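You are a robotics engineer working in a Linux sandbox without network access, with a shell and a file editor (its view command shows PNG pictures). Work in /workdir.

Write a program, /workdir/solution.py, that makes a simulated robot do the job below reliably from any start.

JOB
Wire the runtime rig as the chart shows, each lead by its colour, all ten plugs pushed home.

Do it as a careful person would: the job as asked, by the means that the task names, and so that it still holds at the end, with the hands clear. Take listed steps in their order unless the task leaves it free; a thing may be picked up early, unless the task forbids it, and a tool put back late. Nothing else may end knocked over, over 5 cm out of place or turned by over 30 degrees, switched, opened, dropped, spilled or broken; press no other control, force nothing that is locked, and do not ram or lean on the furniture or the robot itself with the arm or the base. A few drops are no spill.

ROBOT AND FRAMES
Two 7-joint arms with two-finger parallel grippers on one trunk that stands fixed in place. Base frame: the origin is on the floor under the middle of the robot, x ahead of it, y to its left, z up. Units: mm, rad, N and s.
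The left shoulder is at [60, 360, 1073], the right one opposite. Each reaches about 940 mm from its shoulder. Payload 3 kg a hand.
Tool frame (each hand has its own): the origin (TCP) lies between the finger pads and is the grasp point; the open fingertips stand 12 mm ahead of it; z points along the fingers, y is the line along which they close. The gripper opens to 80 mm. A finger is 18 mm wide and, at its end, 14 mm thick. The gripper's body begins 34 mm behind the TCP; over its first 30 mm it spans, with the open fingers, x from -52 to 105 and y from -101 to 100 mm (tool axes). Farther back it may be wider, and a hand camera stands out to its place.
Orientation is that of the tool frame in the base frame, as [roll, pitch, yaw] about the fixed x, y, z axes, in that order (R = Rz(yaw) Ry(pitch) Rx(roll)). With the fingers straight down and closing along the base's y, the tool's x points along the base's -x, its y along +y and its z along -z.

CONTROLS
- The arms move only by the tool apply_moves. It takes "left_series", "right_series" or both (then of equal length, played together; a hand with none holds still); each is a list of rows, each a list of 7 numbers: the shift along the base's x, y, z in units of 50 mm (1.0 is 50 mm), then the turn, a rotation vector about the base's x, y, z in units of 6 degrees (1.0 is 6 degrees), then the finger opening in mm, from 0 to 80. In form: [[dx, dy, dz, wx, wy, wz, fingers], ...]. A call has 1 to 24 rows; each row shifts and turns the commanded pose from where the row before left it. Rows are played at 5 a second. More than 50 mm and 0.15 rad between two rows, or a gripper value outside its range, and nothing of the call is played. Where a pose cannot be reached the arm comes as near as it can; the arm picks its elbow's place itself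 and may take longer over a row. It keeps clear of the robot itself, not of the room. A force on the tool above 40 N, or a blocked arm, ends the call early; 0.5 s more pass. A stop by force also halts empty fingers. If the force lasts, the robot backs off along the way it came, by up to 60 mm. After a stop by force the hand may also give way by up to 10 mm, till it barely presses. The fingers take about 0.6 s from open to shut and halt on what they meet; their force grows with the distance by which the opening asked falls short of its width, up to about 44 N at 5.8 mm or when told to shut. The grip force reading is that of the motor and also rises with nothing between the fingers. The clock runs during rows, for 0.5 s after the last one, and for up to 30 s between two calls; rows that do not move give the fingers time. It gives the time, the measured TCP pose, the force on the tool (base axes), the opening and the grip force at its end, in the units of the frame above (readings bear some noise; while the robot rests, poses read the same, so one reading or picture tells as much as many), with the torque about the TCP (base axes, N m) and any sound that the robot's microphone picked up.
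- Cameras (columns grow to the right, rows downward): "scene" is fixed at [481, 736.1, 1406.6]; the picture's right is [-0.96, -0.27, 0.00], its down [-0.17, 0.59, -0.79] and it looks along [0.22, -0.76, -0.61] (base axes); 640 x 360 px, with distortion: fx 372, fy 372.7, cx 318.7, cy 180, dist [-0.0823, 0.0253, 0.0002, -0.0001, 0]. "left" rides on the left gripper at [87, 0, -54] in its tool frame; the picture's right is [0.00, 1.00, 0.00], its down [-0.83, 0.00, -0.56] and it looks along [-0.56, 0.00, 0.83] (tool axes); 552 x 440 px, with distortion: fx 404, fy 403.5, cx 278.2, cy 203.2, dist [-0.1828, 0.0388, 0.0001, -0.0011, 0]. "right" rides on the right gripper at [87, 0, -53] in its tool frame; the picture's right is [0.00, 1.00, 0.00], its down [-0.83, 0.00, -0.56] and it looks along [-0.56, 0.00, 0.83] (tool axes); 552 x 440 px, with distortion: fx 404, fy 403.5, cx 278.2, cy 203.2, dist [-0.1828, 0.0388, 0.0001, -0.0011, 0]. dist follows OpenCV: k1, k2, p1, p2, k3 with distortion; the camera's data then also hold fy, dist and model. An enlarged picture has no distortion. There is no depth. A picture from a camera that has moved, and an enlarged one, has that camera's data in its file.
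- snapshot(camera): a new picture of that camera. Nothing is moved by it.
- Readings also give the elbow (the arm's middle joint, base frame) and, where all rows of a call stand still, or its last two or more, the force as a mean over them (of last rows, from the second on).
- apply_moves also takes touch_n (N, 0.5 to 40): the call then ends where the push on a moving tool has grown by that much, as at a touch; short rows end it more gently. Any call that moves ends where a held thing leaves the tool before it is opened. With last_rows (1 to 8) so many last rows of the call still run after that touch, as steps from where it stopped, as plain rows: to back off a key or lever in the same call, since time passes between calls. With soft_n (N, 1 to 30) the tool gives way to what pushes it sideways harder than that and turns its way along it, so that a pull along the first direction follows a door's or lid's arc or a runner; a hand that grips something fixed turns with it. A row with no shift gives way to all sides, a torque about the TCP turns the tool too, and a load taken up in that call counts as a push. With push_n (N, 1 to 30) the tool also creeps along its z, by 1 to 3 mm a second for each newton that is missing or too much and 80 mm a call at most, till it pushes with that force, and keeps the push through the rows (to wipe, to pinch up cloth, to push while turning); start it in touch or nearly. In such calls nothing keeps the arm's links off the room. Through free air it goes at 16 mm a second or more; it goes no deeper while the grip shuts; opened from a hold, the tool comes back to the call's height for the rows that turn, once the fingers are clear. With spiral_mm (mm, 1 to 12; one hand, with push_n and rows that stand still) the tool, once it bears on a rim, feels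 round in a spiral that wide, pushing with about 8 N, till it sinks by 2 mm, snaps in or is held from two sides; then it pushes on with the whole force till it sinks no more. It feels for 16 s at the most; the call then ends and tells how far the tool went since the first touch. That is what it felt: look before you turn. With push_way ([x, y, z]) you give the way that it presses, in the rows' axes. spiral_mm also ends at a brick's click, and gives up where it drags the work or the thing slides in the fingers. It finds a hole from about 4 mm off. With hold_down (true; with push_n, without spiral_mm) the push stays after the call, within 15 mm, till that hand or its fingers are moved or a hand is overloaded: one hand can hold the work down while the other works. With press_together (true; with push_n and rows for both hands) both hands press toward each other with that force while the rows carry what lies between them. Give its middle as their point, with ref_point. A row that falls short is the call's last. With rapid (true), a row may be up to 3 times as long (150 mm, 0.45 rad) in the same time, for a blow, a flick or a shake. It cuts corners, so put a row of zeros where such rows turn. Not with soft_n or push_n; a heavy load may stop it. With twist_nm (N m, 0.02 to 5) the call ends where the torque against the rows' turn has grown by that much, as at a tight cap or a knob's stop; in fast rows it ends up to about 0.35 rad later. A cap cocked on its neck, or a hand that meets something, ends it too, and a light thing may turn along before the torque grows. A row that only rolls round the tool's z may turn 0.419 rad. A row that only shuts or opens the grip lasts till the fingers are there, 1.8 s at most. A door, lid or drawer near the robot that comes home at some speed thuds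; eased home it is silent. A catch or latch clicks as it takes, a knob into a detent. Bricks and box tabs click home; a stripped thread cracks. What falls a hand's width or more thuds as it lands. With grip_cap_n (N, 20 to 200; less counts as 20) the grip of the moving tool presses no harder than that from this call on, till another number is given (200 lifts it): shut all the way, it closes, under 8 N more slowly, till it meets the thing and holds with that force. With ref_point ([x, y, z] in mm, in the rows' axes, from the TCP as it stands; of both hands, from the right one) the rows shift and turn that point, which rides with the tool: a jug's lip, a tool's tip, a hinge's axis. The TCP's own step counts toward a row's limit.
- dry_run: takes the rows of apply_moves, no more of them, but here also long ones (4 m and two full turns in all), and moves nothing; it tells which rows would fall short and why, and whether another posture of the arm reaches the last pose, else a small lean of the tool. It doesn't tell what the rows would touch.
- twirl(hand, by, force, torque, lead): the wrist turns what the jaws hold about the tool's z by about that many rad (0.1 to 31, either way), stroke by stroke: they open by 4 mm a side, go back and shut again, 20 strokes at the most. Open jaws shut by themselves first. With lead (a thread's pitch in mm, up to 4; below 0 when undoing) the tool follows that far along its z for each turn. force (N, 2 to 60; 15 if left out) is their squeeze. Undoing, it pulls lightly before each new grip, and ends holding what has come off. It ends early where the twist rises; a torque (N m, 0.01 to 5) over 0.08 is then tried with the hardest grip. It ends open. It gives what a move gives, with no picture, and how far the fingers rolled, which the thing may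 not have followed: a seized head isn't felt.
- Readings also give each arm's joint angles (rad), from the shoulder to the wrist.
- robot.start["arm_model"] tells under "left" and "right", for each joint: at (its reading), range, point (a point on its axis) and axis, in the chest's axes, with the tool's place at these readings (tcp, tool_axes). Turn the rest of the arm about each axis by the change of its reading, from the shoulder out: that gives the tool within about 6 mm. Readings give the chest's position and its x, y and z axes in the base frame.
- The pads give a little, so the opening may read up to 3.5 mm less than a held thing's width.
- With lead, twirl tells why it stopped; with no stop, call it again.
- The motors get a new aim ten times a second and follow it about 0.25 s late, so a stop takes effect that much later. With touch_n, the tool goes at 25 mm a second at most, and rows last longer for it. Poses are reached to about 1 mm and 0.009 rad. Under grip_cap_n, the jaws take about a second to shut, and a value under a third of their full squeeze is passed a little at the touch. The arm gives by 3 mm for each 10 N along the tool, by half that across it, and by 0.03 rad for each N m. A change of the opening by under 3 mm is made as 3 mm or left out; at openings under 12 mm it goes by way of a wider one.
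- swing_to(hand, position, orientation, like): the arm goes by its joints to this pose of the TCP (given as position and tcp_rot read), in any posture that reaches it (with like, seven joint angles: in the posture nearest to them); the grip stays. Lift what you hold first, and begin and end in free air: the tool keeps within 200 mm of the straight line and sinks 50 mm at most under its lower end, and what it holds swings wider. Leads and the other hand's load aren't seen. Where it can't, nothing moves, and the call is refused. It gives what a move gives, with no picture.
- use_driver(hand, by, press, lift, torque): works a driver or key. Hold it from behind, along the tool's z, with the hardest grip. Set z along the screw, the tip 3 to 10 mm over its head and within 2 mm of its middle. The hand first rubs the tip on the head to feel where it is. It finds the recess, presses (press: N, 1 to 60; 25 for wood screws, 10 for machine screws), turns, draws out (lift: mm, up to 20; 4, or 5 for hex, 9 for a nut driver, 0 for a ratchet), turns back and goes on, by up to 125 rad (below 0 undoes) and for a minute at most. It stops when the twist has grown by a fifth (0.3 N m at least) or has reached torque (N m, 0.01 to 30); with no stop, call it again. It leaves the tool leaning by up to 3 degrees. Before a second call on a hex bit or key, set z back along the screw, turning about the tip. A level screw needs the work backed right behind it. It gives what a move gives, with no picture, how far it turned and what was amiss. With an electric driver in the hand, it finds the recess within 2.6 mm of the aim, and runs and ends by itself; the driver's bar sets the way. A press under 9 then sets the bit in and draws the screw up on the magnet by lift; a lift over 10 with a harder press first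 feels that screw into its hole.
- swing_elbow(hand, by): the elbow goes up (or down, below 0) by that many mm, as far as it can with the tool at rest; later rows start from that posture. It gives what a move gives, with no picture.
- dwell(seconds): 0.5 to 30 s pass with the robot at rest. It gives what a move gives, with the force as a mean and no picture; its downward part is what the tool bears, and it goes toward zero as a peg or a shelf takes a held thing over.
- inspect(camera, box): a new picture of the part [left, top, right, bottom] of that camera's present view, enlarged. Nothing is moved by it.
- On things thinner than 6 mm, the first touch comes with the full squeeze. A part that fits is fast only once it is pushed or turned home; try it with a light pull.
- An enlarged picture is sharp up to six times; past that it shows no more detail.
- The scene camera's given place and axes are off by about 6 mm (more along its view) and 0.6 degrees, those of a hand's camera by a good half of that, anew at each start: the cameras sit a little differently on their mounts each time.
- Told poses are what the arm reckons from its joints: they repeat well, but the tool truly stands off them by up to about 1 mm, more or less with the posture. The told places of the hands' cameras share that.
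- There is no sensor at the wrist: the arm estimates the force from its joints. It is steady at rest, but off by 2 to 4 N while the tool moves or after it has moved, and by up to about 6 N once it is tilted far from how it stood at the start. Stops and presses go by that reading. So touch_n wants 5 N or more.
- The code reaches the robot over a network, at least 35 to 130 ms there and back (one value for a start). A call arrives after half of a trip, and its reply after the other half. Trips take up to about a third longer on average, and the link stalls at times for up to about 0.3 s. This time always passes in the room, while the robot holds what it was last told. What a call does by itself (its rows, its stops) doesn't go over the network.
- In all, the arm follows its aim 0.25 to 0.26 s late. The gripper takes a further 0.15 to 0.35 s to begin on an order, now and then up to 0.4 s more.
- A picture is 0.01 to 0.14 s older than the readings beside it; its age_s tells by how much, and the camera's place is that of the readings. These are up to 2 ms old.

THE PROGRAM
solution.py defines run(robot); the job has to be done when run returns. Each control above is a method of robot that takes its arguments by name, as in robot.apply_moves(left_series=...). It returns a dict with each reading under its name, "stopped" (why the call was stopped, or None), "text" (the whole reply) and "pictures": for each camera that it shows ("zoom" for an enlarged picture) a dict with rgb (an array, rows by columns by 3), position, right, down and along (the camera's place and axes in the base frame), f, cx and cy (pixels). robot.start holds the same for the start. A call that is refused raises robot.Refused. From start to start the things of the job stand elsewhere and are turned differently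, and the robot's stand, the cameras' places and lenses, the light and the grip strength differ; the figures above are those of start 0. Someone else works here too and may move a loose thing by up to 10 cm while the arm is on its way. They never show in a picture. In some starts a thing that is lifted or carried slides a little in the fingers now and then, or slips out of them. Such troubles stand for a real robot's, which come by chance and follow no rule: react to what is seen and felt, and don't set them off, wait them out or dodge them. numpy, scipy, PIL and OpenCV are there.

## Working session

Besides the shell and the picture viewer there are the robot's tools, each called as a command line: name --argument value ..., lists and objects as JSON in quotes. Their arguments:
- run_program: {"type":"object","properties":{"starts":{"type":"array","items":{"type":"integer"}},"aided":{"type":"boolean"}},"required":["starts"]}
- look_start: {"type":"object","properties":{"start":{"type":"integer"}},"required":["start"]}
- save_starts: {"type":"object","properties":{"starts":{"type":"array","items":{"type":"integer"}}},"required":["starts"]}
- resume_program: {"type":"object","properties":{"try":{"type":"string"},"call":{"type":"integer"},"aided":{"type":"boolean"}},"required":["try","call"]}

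Start 0 reads:
time: 0.0
left_position: [625.7, 246.7, 1068.1]
left_tcp_rot: [-3.141, 0.0, 3.141]
left_force: [0.0, 0.0, 0.0]
left_torque: [0.0, 0.0, 0.0]
left_gripper_width: 80.0
left_gripper_force: 0.0
left_joint angles: [0.14, 0.089, 0.059, 1.963, -0.005, 1.087, 0.202]
left_elbow: [169.0, 340.0, 1379.9]
right_position: [469.5, -212.6, 1110.1]
right_tcp_rot: [-3.14, 0.0, -3.14]
right_force: [0.0, 0.0, 0.0]
right_torque: [0.0, 0.0, 0.0]
right_gripper_width: 80.0
right_gripper_force: 0.1
right_joint angles: [0.204, -0.374, 0.129, 2.358, 0.049, 1.154, 0.302]
right_elbow: [19.9, -358.2, 1397.1]
chest position: [-0.2, -0.1, 1072.9]
chest axes: [[1.0, 0.0, 0.0], [0.0, 1.0, 0.0], [0.0, 0.0, 1.0]]
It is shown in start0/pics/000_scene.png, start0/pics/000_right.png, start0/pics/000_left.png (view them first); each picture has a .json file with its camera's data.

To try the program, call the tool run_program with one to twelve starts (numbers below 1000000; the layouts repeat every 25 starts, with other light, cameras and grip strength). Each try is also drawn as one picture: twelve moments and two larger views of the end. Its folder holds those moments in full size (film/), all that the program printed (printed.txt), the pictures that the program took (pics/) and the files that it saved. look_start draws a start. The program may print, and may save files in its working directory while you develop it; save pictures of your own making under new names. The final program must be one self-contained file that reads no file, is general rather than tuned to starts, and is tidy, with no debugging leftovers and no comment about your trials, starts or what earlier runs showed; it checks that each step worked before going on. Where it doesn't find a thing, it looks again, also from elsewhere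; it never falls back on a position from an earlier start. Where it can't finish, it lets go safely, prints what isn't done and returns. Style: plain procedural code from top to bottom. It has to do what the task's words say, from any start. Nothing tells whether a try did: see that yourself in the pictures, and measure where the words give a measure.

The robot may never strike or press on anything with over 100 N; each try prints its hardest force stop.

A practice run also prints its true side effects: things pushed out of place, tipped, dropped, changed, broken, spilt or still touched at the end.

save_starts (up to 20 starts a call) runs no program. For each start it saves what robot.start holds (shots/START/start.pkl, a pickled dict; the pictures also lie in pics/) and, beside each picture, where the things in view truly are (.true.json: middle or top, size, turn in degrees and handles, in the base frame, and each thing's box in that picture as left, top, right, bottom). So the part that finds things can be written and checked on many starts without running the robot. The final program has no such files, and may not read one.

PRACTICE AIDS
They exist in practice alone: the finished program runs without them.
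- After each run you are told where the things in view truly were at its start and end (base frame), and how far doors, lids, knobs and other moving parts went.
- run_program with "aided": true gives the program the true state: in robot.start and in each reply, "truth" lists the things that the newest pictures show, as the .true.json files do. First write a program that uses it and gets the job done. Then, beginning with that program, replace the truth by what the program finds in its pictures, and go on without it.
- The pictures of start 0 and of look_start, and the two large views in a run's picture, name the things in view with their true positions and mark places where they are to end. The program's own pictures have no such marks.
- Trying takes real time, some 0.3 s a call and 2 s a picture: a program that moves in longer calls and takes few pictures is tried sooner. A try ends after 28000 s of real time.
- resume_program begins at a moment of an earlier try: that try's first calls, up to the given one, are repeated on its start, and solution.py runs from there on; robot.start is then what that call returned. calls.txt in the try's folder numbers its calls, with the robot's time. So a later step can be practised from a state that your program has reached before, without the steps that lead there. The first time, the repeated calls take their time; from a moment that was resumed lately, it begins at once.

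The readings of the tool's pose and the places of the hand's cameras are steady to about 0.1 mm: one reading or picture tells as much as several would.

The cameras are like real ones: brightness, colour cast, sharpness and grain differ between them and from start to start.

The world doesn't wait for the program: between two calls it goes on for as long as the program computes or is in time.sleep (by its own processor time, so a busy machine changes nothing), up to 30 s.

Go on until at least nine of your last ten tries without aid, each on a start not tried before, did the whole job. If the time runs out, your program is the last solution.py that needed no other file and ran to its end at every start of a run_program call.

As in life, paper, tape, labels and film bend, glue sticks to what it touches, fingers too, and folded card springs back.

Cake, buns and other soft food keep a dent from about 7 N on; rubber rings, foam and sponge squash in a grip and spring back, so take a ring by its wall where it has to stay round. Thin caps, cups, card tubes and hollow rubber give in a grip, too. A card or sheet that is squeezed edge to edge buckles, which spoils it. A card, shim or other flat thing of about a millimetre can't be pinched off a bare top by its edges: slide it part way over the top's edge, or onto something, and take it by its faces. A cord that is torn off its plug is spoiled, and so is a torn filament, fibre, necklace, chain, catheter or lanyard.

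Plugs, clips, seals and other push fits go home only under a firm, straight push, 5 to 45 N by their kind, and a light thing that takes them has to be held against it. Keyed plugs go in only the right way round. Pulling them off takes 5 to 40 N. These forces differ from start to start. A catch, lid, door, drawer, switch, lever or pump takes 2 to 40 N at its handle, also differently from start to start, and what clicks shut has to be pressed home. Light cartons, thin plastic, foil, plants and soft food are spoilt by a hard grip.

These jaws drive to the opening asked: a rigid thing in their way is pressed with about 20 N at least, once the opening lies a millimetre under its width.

```bash
cd /workdir; ls -laR . | head -50; cat start0/pics/*.json
```

```text
.:
total 16
drwxr-xr-x  4 agent agent 4096 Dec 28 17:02 .
drwxr-xr-x 22 root  root  4096 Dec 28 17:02 ..
drwxr-xr-x  2 agent agent 4096 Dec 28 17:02 pics
drwxr-xr-x  3 agent agent 4096 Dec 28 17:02 start0

./pics:
total 8
drwxr-xr-x 2 agent agent 4096 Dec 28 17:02 .
drwxr-xr-x 4 agent agent 4096 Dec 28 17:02 ..

./start0:
total 12
drwxr-xr-x 3 agent agent 4096 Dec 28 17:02 .
drwxr-xr-x 4 agent agent 4096 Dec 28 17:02 ..
drwxr-xr-x 2 agent agent 4096 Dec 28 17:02 pics

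./start0/pics:
total 892
drwxr-xr-x 2 agent agent   4096 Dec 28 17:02 .
drwxr-xr-x 3 agent agent   4096 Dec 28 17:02 ..
-rw-r--r-- 1 agent agent    272 Jan  1  1970 000_left.json
-rw-r--r-- 1 agent agent 313929 Jan  1  1970 000_left.png
-rw-r--r-- 1 agent agent    272 Jan  1  1970 000_right.json
-rw-r--r-- 1 agent agent 267451 Jan  1  1970 000_right.png
-rw-r--r-- 1 agent agent    273 Jan  1  1970 000_scene.json
-rw-r--r-- 1 agent agent 305837 Jan  1  1970 000_scene.png
{"position": [539.0, 246.6, 1122.3], "right": [0.0005, 1.0, -0.0004], "down": [0.826, -0.0002, 0.5637], "along": [0.5637, -0.0006, -0.826], "f": 404.0, "cx": 278.2, "cy": 203.2, "fy": 403.5, "dist": [-0.1828, 0.0388, 0.0001, -0.0011, 0], "model": "radial", "age_s": 0.047}{"position": [383.7, -212.0, 1163.6], "right": [-0.0001, 1.0, -0.0015], "down": [0.8258, 0.001, 0.564], "along": [0.564, -0.0011, -0.8258], "f": 404.0, "cx": 278.2, "cy": 203.2, "fy": 403.5, "dist": [-0.1828, 0.0388, 0.0001, -0.0011, 0], "model": "radial", "age_s": 0.032}{"position": [481.0, 736.1, 1406.6], "right": [-0.962, -0.2729, 0.0], "down": [-0.1676, 0.591, -0.789], "along": [0.2153, -0.7591, -0.6143], "f": 372.0, "cx": 318.7, "cy": 180.0, "fy": 372.7, "dist": [-0.0823, 0.0253, 0.0002, -0.0001, 0], "model": "radial", "age_s": 0.015}
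```

View /workdir/start0/pics/000_scene.png

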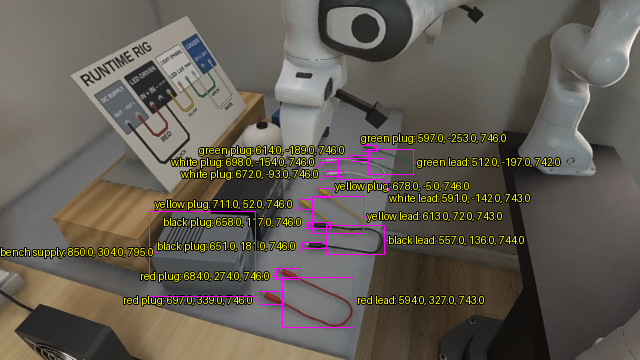

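View /workdir/start0/pics/000_right.png

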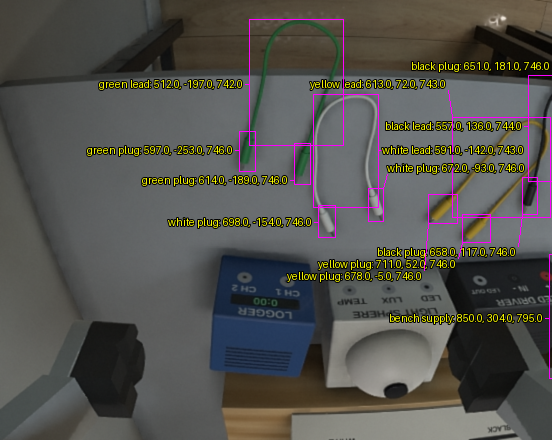

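View /workdir/start0/pics/000_left.png

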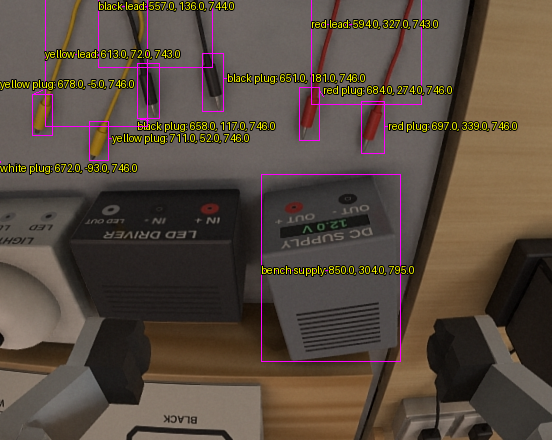

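save_starts --starts '[0,1,2,3,4,5,6,7,8,9,10,11,12,13,14,15,16,17,18,19]'

```text
shots/0: start.pkl, pics/000_scene.true.json, pics/000_right.true.json, pics/000_left.true.json
shots/1: start.pkl, pics/000_scene.true.json, pics/000_right.true.json, pics/000_left.true.json
shots/2: start.pkl, pics/000_scene.true.json, pics/000_right.true.json, pics/000_left.true.json
shots/3: start.pkl, pics/000_scene.true.json, pics/000_right.true.json, pics/000_left.true.json
shots/4: start.pkl, pics/000_scene.true.json, pics/000_right.true.json, pics/000_left.true.json
shots/5: start.pkl, pics/000_scene.true.json, pics/000_right.true.json, pics/000_left.true.json
shots/6: start.pkl, pics/000_scene.true.json, pics/000_right.true.json, pics/000_left.true.json
shots/7: start.pkl, pics/000_scene.true.json, pics/000_right.true.json, pics/000_left.true.json
shots/8: start.pkl, pics/000_scene.true.json, pics/000_right.true.json, pics/000_left.true.json
shots/9: start.pkl, pics/000_scene.true.json, pics/000_right.true.json, pics/000_left.true.json
shots/10: start.pkl, pics/000_scene.true.json, pics/000_right.true.json, pics/000_left.true.json
shots/11: start.pkl, pics/000_scene.true.json, pics/000_right.true.json, pics/000_left.true.json
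shots/12: start.pkl, pics/000_scene.true.json, pics/000_right.true.json, pics/000_left.true.json
shots/13: start.pkl, pics/000_scene.true.json, pics/000_right.true.json, pics/000_left.true.json
shots/14: start.pkl, pics/000_scene.true.json, pics/000_right.true.json, pics/000_left.true.json
shots/15: start.pkl, pics/000_scene.true.json, pics/000_right.true.json, pics/000_left.true.json
shots/16: start.pkl, pics/000_scene.true.json, pics/000_right.true.json, pics/000_left.true.json
shots/17: start.pkl, pics/000_scene.true.json, pics/000_right.true.json, pics/000_left.true.json
shots/18: start.pkl, pics/000_scene.true.json, pics/000_right.true.json, pics/000_left.true.json
shots/19: start.pkl, pics/000_scene.true.json, pics/000_right.true.json, pics/000_left.true.json
```

look_start --start 1

```text
time: 0.0
left_position: [572.7, 118.3, 1120.6]
left_tcp_rot: [3.142, 0.0, 3.141]
left_force: [0.0, 0.0, 0.0]
left_torque: [0.0, 0.0, 0.0]
left_gripper_width: 79.9
left_gripper_force: 0.1
left_joint angles: [0.326, 0.024, 0.115, 1.909, -0.003, 1.208, 0.443]
left_elbow: [142.0, 322.0, 1387.1]
right_position: [487.8, -326.3, 1068.5]
right_tcp_rot: [-3.141, 0.0, 3.141]
right_force: [0.0, 0.0, 0.0]
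right_torque: [0.0, 0.0, 0.0]
right_gripper_width: 79.9
right_gripper_force: 0.1
right_joint angles: [-0.005, -0.354, 0.08, 2.452, 0.031, 1.042, 0.054]
right_elbow: [28.0, -353.1, 1398.1]
chest position: [0.1, 0.1, 1073.0]
chest axes: [[1.0, 0.0, 0.0], [0.0, 1.0, 0.0], [0.0, 0.0, 1.0]]
pictures: runs/002_start1/pics/000_scene.png, runs/002_start1/pics/000_right.png, runs/002_start1/pics/000_left.png
```

```bash
cd /workdir; ls shots/0 shots/0/pics; cat shots/0/pics/*.true.json; python3 -c "
import pickle
d=pickle.load(open('shots/0/start.pkl','rb'))
for k,v in d.items():
    if k=='pictures':
        for c,p in v.items(): print(c,{a:(b if a!='rgb' else b.shape) for a,b in p.items()})
    else: print(k,v)
"; nproc; free -g; python3 -c "import cv2,scipy,numpy;print(cv2.__version__,scipy.__version__,numpy.__version__)"; pip list 2>/dev/null
```

```text
shots/0:
pics
start.pkl

shots/0/pics:
000_left.json
000_left.png
000_left.true.json
000_right.json
000_right.png
000_right.true.json
000_scene.json
000_scene.png
000_scene.true.json
{"time_s": 0.0, "things": [{"name": "black lead", "centre": [557.0, 136.0, 744.0], "corners": [[632.0, 115.0, 747.0], [626.0, 177.0, 746.0], [508.0, 157.0, 742.0], [514.0, 104.0, 746.0]], "top_z": 747.0, "box": [98, -57, 212, 67]}, {"name": "black plug", "centre": [651.0, 181.0, 746.0], "size": [12.0, 12.0, 56.0], "yaw": -81.0, "tilt": 90, "foot_top_z": [740.0, 753.0], "box": [202, 53, 223, 111]}, {"name": "black plug", "centre": [658.0, 117.0, 746.0], "size": [12.0, 12.0, 56.0], "yaw": -85.0, "tilt": 89, "foot_top_z": [739.0, 754.0], "box": [137, 63, 159, 118]}, {"name": "red lead", "centre": [594.0, 327.0, 743.0], "corners": [[672.0, 344.0, 746.0], [550.0, 360.0, 742.0], [536.0, 316.0, 742.0], [658.0, 280.0, 746.0]], "top_z": 746.0, "box": [311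, -53, 421, 104]}, {"name": "red plug", "centre": [697.0, 339.0, 746.0], "size": [12.0, 12.0, 56.0], "yaw": -102.0, "tilt": 90, "foot_top_z": [740.0, 752.0], "box": [361, 101, 384, 153]}, {"name": "red plug", "centre": [684.0, 274.0, 746.0], "size": [12.0, 12.0, 56.0], "yaw": -102.0, "tilt": 90, "foot_top_z": [740.0, 752.0], "box": [299, 87, 319, 140]}, {"name": "yellow lead", "centre": [613.0, 72.0, 743.0], "corners": [[692.0, 64.0, 746.0], [577.0, 116.0, 742.0], [555.0, 81.0, 742.0], [659.0, 7.0, 746.0]], "top_z": 746.0, "box": [45, -23, 147, 126]}, {"name": "yellow plug", "centre": [711.0, 52.0, 746.0], "size": [12.0, 12.0, 50.0], "yaw": -120.0, "tilt": 90, "foot_top_z": [740.0, 752.0], "box": [89, 121, 108, 160]}, {"name": "yellow plug", "centre": [678.0, -5.0, 746.0], "size": [12.0, 12.0, 50.0], "yaw": -122.0, "tilt": 90, "foot_top_z": [740.0, 752.0], "box": [32, 94, 52, 135]}, {"name": "green lead", "centre": [512.0, -197.0, 742.0], "corners": [[590.0, -183.0, 746.0], [473.0, -158.0, 740.0], [460.0, -211.0, 739.0], [573.0, -247.0, 746.0]], "top_z": 746.0}, {"name": "green plug", "centre": [614.0, -189.0, 746.0], "size": [11.0, 11.0, 54.0], "yaw": -105.0, "tilt": 90, "foot_top_z": [740.0, 752.0]}, {"name": "green plug", "centre": [597.0, -253.0, 746.0], "size": [11.0, 11.0, 54.0], "yaw": -105.0, "tilt": 90, "foot_top_z": [740.0, 751.0]}, {"name": "white lead", "centre": [591.0, -142.0, 743.0], "corners": [[675.0, -164.0, 746.0], [649.0, -103.0, 746.0], [536.0, -115.0, 742.0], [544.0, -162.0, 742.0]], "top_z": 746.0}, {"name": "white plug", "centre": [672.0, -93.0, 746.0], "size": [11.0, 11.0, 54.0], "yaw": -67.0, "tilt": 90, "foot_top_z": [740.0, 751.0], "box": [-34, 98, -11, 134]}, {"name": "white plug", "centre": [698.0, -154.0, 746.0], "size": [11.0, 11.0, 54.0],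 "yaw": -67.0, "tilt": 90, "foot_top_z": [740.0, 751.0]}, {"name": "bench supply", "centre": [850.0, 304.0, 795.0], "size": [125.0, 170.0, 110.0], "yaw": -79.0, "tilt": 0, "foot_top_z": [740.0, 850.0], "box": [261, 174, 400, 361]}]}{"time_s": 0.0, "things": [{"name": "black lead", "centre": [557.0, 136.0, 744.0], "corners": [[632.0, 115.0, 747.0], [626.0, 177.0, 746.0], [508.0, 157.0, 742.0], [514.0, 104.0, 746.0]], "top_z": 747.0, "box": [528, 75, 590, 181]}, {"name": "black plug", "centre": [651.0, 181.0, 746.0], "size": [12.0, 12.0, 56.0], "yaw": -81.0, "tilt": 90, "foot_top_z": [740.0, 753.0], "box": [563, 174, 578, 209]}, {"name": "black plug", "centre": [658.0, 117.0, 746.0], "size": [12.0, 12.0, 56.0], "yaw": -85.0, "tilt": 89, "foot_top_z": [739.0, 754.0], "box": [522, 177, 537, 214]}, {"name": "red lead", "centre": [594.0, 327.0, 743.0], "corners": [[672.0, 344.0, 746.0], [550.0, 360.0, 742.0], [536.0, 316.0, 742.0], [658.0, 280.0, 746.0]], "top_z": 746.0}, {"name": "red plug", "centre": [697.0, 339.0, 746.0], "size": [12.0, 12.0, 56.0], "yaw": -102.0, "tilt": 90, "foot_top_z": [740.0, 752.0]}, {"name": "red plug", "centre": [684.0, 274.0, 746.0], "size": [12.0, 12.0, 56.0], "yaw": -102.0, "tilt": 90, "foot_top_z": [740.0, 752.0]}, {"name": "yellow lead", "centre": [613.0, 72.0, 743.0], "corners": [[692.0, 64.0, 746.0], [577.0, 116.0, 742.0], [555.0, 81.0, 742.0], [659.0, 7.0, 746.0]], "top_z": 746.0, "box": [452, 117, 550, 217]}, {"name": "yellow plug", "centre": [711.0, 52.0, 746.0], "size": [12.0, 12.0, 50.0], "yaw": -120.0, "tilt": 90, "foot_top_z": [740.0, 752.0], "box": [462, 214, 490, 242]}, {"name": "yellow plug", "centre": [678.0, -5.0, 746.0], "size": [12.0, 12.0, 50.0], "yaw": -122.0, "tilt": 90, "foot_top_z": [740.0, 752.0], "box": [428, 194, 457, 223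]}, {"name": "green lead", "centre": [512.0, -197.0, 742.0], "corners": [[590.0, -183.0, 746.0], [473.0, -158.0, 740.0], [460.0, -211.0, 739.0], [573.0, -247.0, 746.0]], "top_z": 746.0, "box": [249, 19, 343, 145]}, {"name": "green plug", "centre": [614.0, -189.0, 746.0], "size": [11.0, 11.0, 54.0], "yaw": -105.0, "tilt": 90, "foot_top_z": [740.0, 752.0], "box": [294, 143, 310, 184]}, {"name": "green plug", "centre": [597.0, -253.0, 746.0], "size": [11.0, 11.0, 54.0], "yaw": -105.0, "tilt": 90, "foot_top_z": [740.0, 751.0], "box": [239, 131, 255, 171]}, {"name": "white lead", "centre": [591.0, -142.0, 743.0], "corners": [[675.0, -164.0, 746.0], [649.0, -103.0, 746.0], [536.0, -115.0, 742.0], [544.0, -162.0, 742.0]], "top_z": 746.0, "box": [313, 94, 378, 207]}, {"name": "white plug", "centre": [672.0, -93.0, 746.0], "size": [11.0, 11.0, 54.0], "yaw": -67.0, "tilt": 90, "foot_top_z": [740.0, 751.0], "box": [368, 188, 383, 221]}, {"name": "white plug", "centre": [698.0, -154.0, 746.0], "size": [11.0, 11.0, 54.0], "yaw": -67.0, "tilt": 90, "foot_top_z": [740.0, 751.0], "box": [318, 205, 335, 237]}, {"name": "bench supply", "centre": [850.0, 304.0, 795.0], "size": [125.0, 170.0, 110.0], "yaw": -79.0, "tilt": 0, "foot_top_z": [740.0, 850.0], "box": [549, 254, 589, 378]}]}{"time_s": 0.0, "things": [{"name": "black lead", "centre": [557.0, 136.0, 744.0], "corners": [[632.0, 115.0, 747.0], [626.0, 177.0, 746.0], [508.0, 157.0, 742.0], [514.0, 104.0, 746.0]], "top_z": 747.0, "box": [326, 225, 384, 254]}, {"name": "black plug", "centre": [651.0, 181.0, 746.0], "size": [12.0, 12.0, 56.0], "yaw": -81.0, "tilt": 90, "foot_top_z": [740.0, 753.0], "box": [302, 242, 326, 248]}, {"name": "black plug", "centre": [658.0, 117.0, 746.0], "size": [12.0, 12.0, 56.0], "yaw": -85.0, "tilt": 89, "foot_top_z":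 [739.0, 754.0], "box": [308, 222, 330, 228]}, {"name": "red lead", "centre": [594.0, 327.0, 743.0], "corners": [[672.0, 344.0, 746.0], [550.0, 360.0, 742.0], [536.0, 316.0, 742.0], [658.0, 280.0, 746.0]], "top_z": 746.0, "box": [282, 277, 353, 327]}, {"name": "red plug", "centre": [697.0, 339.0, 746.0], "size": [12.0, 12.0, 56.0], "yaw": -102.0, "tilt": 90, "foot_top_z": [740.0, 752.0], "box": [259, 291, 283, 304]}, {"name": "red plug", "centre": [684.0, 274.0, 746.0], "size": [12.0, 12.0, 56.0], "yaw": -102.0, "tilt": 90, "foot_top_z": [740.0, 752.0], "box": [276, 268, 299, 279]}, {"name": "yellow lead", "centre": [613.0, 72.0, 743.0], "corners": [[692.0, 64.0, 746.0], [577.0, 116.0, 742.0], [555.0, 81.0, 742.0], [659.0, 7.0, 746.0]], "top_z": 746.0, "box": [312, 196, 363, 233]}, {"name": "yellow plug", "centre": [711.0, 52.0, 746.0], "size": [12.0, 12.0, 50.0], "yaw": -120.0, "tilt": 90, "foot_top_z": [740.0, 752.0], "box": [299, 199, 312, 209]}, {"name": "yellow plug", "centre": [678.0, -5.0, 746.0], "size": [12.0, 12.0, 50.0], "yaw": -122.0, "tilt": 90, "foot_top_z": [740.0, 752.0], "box": [317, 188, 331, 197]}, {"name": "green lead", "centre": [512.0, -197.0, 742.0], "corners": [[590.0, -183.0, 746.0], [473.0, -158.0, 740.0], [460.0, -211.0, 739.0], [573.0, -247.0, 746.0]], "top_z": 746.0, "box": [368, 149, 413, 174]}, {"name": "green plug", "centre": [614.0, -189.0, 746.0], "size": [11.0, 11.0, 54.0], "yaw": -105.0, "tilt": 90, "foot_top_z": [740.0, 752.0], "box": [351, 155, 368, 161]}, {"name": "green plug", "centre": [597.0, -253.0, 746.0], "size": [11.0, 11.0, 54.0], "yaw": -105.0, "tilt": 90, "foot_top_z": [740.0, 751.0], "box": [361, 145, 376, 151]}, {"name": "white lead", "centre": [591.0, -142.0, 743.0], "corners": [[675.0, -164.0, 746.0], [649.0, -103.0, 746.0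], [536.0, -115.0, 742.0], [544.0, -162.0, 742.0]], "top_z": 746.0, "box": [338, 158, 385, 179]}, {"name": "white plug", "centre": [672.0, -93.0, 746.0], "size": [11.0, 11.0, 54.0], "yaw": -67.0, "tilt": 90, "foot_top_z": [740.0, 751.0], "box": [325, 171, 343, 176]}, {"name": "white plug", "centre": [698.0, -154.0, 746.0], "size": [11.0, 11.0, 54.0], "yaw": -67.0, "tilt": 90, "foot_top_z": [740.0, 751.0], "box": [321, 158, 338, 162]}, {"name": "bench supply", "centre": [850.0, 304.0, 795.0], "size": [125.0, 170.0, 110.0], "yaw": -79.0, "tilt": 0, "foot_top_z": [740.0, 850.0], "box": [149, 211, 255, 296]}]}stopped None
text time: 0.0
left_position: [625.7, 246.7, 1068.1]
left_tcp_rot: [-3.141, 0.0, 3.141]
left_force: [0.0, 0.0, 0.0]
left_torque: [0.0, 0.0, 0.0]
left_gripper_width: 80.0
left_gripper_force: 0.0
left_joint angles: [0.14, 0.089, 0.059, 1.963, -0.005, 1.087, 0.202]
left_elbow: [169.0, 340.0, 1379.9]
right_position: [469.5, -212.6, 1110.1]
right_tcp_rot: [-3.14, 0.0, -3.14]
right_force: [0.0, 0.0, 0.0]
right_torque: [0.0, 0.0, 0.0]
right_gripper_width: 80.0
right_gripper_force: 0.1
right_joint angles: [0.204, -0.374, 0.129, 2.358, 0.049, 1.154, 0.302]
right_elbow: [19.9, -358.2, 1397.1]
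chest position: [-0.2, -0.1, 1072.9]
chest axes: [[1.0, 0.0, 0.0], [0.0, 1.0, 0.0], [0.0, 0.0, 1.0]]
time 0.0
left_position [625.7, 246.7, 1068.1]
left_tcp_rot [-3.141, 0.0, 3.141]
left_force [0.0, 0.0, 0.0]
left_torque [0.0, 0.0, 0.0]
left_gripper_width 80.0
left_gripper_force 0.0
left_joint angles [0.14, 0.089, 0.059, 1.963, -0.005, 1.087, 0.202]
left_elbow [169.0, 340.0, 1379.9]
right_position [469.5, -212.6, 1110.1]
right_tcp_rot [-3.14, 0.0, -3.14]
right_force [0.0, 0.0, 0.0]
right_torque [0.0, 0.0, 0.0]
right_gripper_width 80.0
right_gripper_force 0.1
right_joint angles [0.204, -0.374, 0.129, 2.358, 0.049, 1.154, 0.302]
right_elbow [19.9, -358.2, 1397.1]
chest position [-0.2, -0.1, 1072.9]
chest axes [[1.0, 0.0, 0.0], [0.0, 1.0, 0.0], [0.0, 0.0, 1.0]]
scene {'position': array([ 481. ,  736.1, 1406.6]), 'right': array([-0.962 , -0.2729,  0.    ]), 'down': array([-0.1676,  0.591 , -0.789 ]), 'along': array([ 0.2153, -0.7591, -0.6143]), 'f': 372.0, 'cx': 318.7, 'cy': 180.0, 'fy': 372.7, 'dist': array([-0.0823,  0.0253,  0.0002, -0.0001,  0.    ]), 'model': 'radial', 'age_s': 0.015, 'rgb': (360, 640, 3)}
right {'position': array([ 383.7, -212. , 1163.6]), 'right': array([-1.0e-04,  1.0e+00, -1.5e-03]), 'down': array([0.8258, 0.001 , 0.564 ]), 'along': array([ 0.564 , -0.0011, -0.8258]), 'f': 404.0, 'cx': 278.2, 'cy': 203.2, 'fy': 403.5, 'dist': array([-1.828e-01,  3.880e-02,  1.000e-04, -1.100e-03,  0.000e+00]), 'model': 'radial', 'age_s': 0.032, 'rgb': (440, 552, 3)}
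left {'position': array([ 539. ,  246.6, 1122.3]), 'right': array([ 5.e-04,  1.e+00, -4.e-04]), 'down': array([ 8.260e-01, -2.000e-04,  5.637e-01]), 'along': array([ 5.637e-01, -6.000e-04, -8.260e-01]), 'f': 404.0, 'cx': 278.2, 'cy': 203.2, 'fy': 403.5, 'dist': array([-1.828e-01,  3.880e-02,  1.000e-04, -1.100e-03,  0.000e+00]), 'model': 'radial', 'age_s': 0.047, 'rgb': (440, 552, 3)}
arm_model {'left': {'at': [0.1398, 0.08971, 0.06004, 1.96419, -0.00593, 1.08786, 0.20298], 'range': [[-2.86234, 2.86234], [-1.72788, 1.72788], [-2.86234, 2.86234], [0.10472, 3.03687], [-2.86234, 2.86234], [-0.57596, 3.12414], [-3.64774, 2.07694]], 'point': [[60.0, 360.0, 0.0], [60.0, 360.0, 0.0], [88.0, 356.1, 314.7], [168.6, 339.7, 307.4], [539.3, 264.2, 202.1], [539.3, 264.2, 202.1], [625.6, 246.5, 95.1]], 'axis': [[0.0, 0.0, -1.0], [0.1393, 0.9903, 0.0], [-0.0887, 0.0125, -0.996], [0.1981, 0.9802, -0.0054], [-0.8676, 0.1779, 0.4643], [0.2008, 0.9796, -0.0002], [-0.0001, 0.0002, 1.0]], 'slides': [False, False, False, False, False, False, False], 'tcp': [625.6, 246.5, -4.9], 'tool_axes': [[-1.0, -0.0007, -0.0001], [-0.0007, 1.0, -0.0002], [0.0001, -0.0002, -1.0]]}, 'right': {'at': [0.20385, -0.3728, 0.12863, 2.35777, 0.04939, 1.15419, 0.30264], 'range': [[-2.86234, 2.86234], [-1.72788, 1.72788], [-2.86234, 2.86234], [0.10472, 3.03687], [-2.86234, 2.86234], [-0.57596, 3.12414], [-3.64774, 2.07694]], 'point': [[60.0, -360.0, 0.0], [60.0, -360.0, 0.0], [-52.7, -383.3, 294.3], [19.8, -357.5, 324.1], [385.5, -238.8, 244.0], [385.5, -238.8, 244.0], [469.5, -212.6, 137.1]], 'axis': [[0.0, 0.0, 1.0], [-0.2025, 0.9793, 0.0], [-0.3566, -0.0737, 0.9313], [-0.3177, 0.947, -0.0467], [0.8728, 0.2729, -0.4047], [-0.2991, 0.9542, -0.0016], [0.0005, -0.0015, -1.0]], 'slides': [False, False, False, False, False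, False, False], 'tcp': [469.6, -212.7, 37.1], 'tool_axes': [[-1.0, -0.0011, -0.0005], [-0.0011, 1.0, -0.0015], [0.0005, -0.0015, -1.0]]}}
2
               total        used        free      shared  buff/cache   available
Mem:               3           0           3           0           0           3
Swap:              0           0           0
4.12.0 1.16.1 2.3.5
```

save_starts --starts '[20,21,22,23,24,25,26,27]'

```text
shots/20: start.pkl, pics/000_scene.true.json, pics/000_right.true.json, pics/000_left.true.json
shots/21: start.pkl, pics/000_scene.true.json, pics/000_right.true.json, pics/000_left.true.json
shots/22: start.pkl, pics/000_scene.true.json, pics/000_right.true.json, pics/000_left.true.json
shots/23: start.pkl, pics/000_scene.true.json, pics/000_right.true.json, pics/000_left.true.json
shots/24: start.pkl, pics/000_scene.true.json, pics/000_right.true.json, pics/000_left.true.json
shots/25: start.pkl, pics/000_scene.true.json, pics/000_right.true.json, pics/000_left.true.json
shots/26: start.pkl, pics/000_scene.true.json, pics/000_right.true.json, pics/000_left.true.json
shots/27: start.pkl, pics/000_scene.true.json, pics/000_right.true.json, pics/000_left.true.json
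```

```bash
cd /workdir; mkdir -p tmp; cat > mont.py <<'E'
import pickle,sys,numpy as np,cv2
def load(s): return pickle.load(open(f'shots/{s}/start.pkl','rb'))
for g in range(0,7):
    rows=[]
    for s in range(g*4,g*4+4):
        d=load(s)['pictures']
        ims=[]
        for c in ['scene','right','left']:
            im=d[c]['rgb']
            im=np.pad(im,((0,480-im.shape[0]),(0,0),(0,0))) if im.shape[0]<=480 else im[:480]
            ims.append(im)
        r=np.hstack(ims); r=np.pad(r,((0,0),(0,max(0,1900-r.shape[1])),(0,0)))[:450,:1900].copy()
        cv2.putText(r,str(s),(5,400),0,1,(255,255,0),2)
        rows.append(r)
        print(s,[d[c]['rgb'].shape for c in d],[ (round(d[c]['f']),d[c]['position']) for c in ['scene']],[round(d[c]['f']) for c in d])
    cv2.imwrite(f'tmp/m{g}.png',np.vstack(rows)[:,:,::-1])
E
python3 mont.py
```

```text
0 [(360, 640, 3), (440, 552, 3), (440, 552, 3)] [(372, array([ 481. ,  736.1, 1406.6]))] [372, 404, 404]
1 [(360, 640, 3), (440, 552, 3), (440, 552, 3)] [(382, array([ 388.7,  657.2, 1181.9]))] [382, 404, 404]
2 [(360, 640, 3), (440, 552, 3), (440, 552, 3)] [(431, array([ 386.9,  747.1, 1281.6]))] [431, 404, 404]
3 [(360, 640, 3), (440, 552, 3), (440, 552, 3)] [(447, array([ 193.5,  819.4, 1655.9]))] [447, 404, 404]
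4 [(360, 640, 3), (440, 552, 3), (440, 552, 3)] [(379, array([ 378.3,  608.3, 1363.9]))] [379, 404, 404]
5 [(360, 640, 3), (440, 552, 3), (440, 552, 3)] [(377, array([ 388.1,  806.5, 1177.7]))] [377, 404, 404]
6 [(360, 640, 3), (440, 552, 3), (440, 552, 3)] [(403, array([ 418.9,  636.3, 1411.2]))] [403, 404, 404]
7 [(360, 640, 3), (440, 552, 3), (440, 552, 3)] [(375, array([ 364.3,  720. , 1378.1]))] [375, 404, 404]
8 [(360, 640, 3), (440, 552, 3), (440, 552, 3)] [(260, array([ 460.7,   56.2, 1794.5]))] [260, 404, 404]
9 [(360, 640, 3), (440, 552, 3), (440, 552, 3)] [(379, array([ 389.5,  712.3, 1369.9]))] [379, 404, 404]
10 [(360, 640, 3), (440, 552, 3), (440, 552, 3)] [(447, array([ 146.2,  746.4, 1104.4]))] [447, 404, 404]
11 [(360, 640, 3), (440, 552, 3), (440, 552, 3)] [(386, array([ 263. ,  762.9, 1148.9]))] [386, 404, 404]
12 [(360, 640, 3), (440, 552, 3), (440, 552, 3)] [(393, array([ 398.3,  723. , 1255.5]))] [393, 404, 404]
13 [(360, 640, 3), (440, 552, 3), (440, 552, 3)] [(415, array([ 318. ,  752.8, 1109.5]))] [415, 404, 404]
14 [(360, 640, 3), (440, 552, 3), (440, 552, 3)] [(356, array([ 441.9,  706.3, 1403.2]))] [356, 404, 404]
15 [(360, 640, 3), (440, 552, 3), (440, 552, 3)] [(382, array([ 306.2,  465. , 1479.7]))] [382, 404, 404]
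16 [(360, 640, 3), (440, 552, 3), (440, 552, 3)] [(447, array([ 112. ,  695.9, 1068.8]))] [447, 404, 404]
17 [(360, 640, 3), (440, 552, 3), (440, 552, 3)] [(447, array([ 360.3,  695.2, 1085.7]))] [447, 404, 404]
18 [(360, 640, 3), (440, 552, 3), (440, 552, 3)] [(361, array([ 467. ,  561.7, 1406.6]))] [361, 404, 404]
19 [(360, 640, 3), (440, 552, 3), (440, 552, 3)] [(447, array([ 231.8,  742.1, 1089.7]))] [447, 404, 404]
20 [(360, 640, 3), (440, 552, 3), (440, 552, 3)] [(370, array([ 386.6,  627.6, 1421.8]))] [370, 404, 404]
21 [(360, 640, 3), (440, 552, 3), (440, 552, 3)] [(362, array([ 287.4,  684. , 1396.6]))] [362, 404, 404]
22 [(360, 640, 3), (440, 552, 3), (440, 552, 3)] [(433, array([ 356.9,  663. , 1230. ]))] [433, 404, 404]
23 [(360, 640, 3), (440, 552, 3), (440, 552, 3)] [(374, array([ 325.1,  696.5, 1432.4]))] [374, 404, 404]
24 [(360, 640, 3), (440, 552, 3), (440, 552, 3)] [(414, array([ 423.9,  773.1, 1163.9]))] [414, 404, 404]
25 [(360, 640, 3), (440, 552, 3), (440, 552, 3)] [(363, array([ 328.8,  649.5, 1441.5]))] [363, 404, 404]
26 [(360, 640, 3), (440, 552, 3), (440, 552, 3)] [(377, array([ 291.3,  594.8, 1255.1]))] [377, 404, 404]
27 [(360, 640, 3), (440, 552, 3), (440, 552, 3)] [(419, array([ 513.5,  728.4, 1385.4]))] [419, 404, 404]
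```

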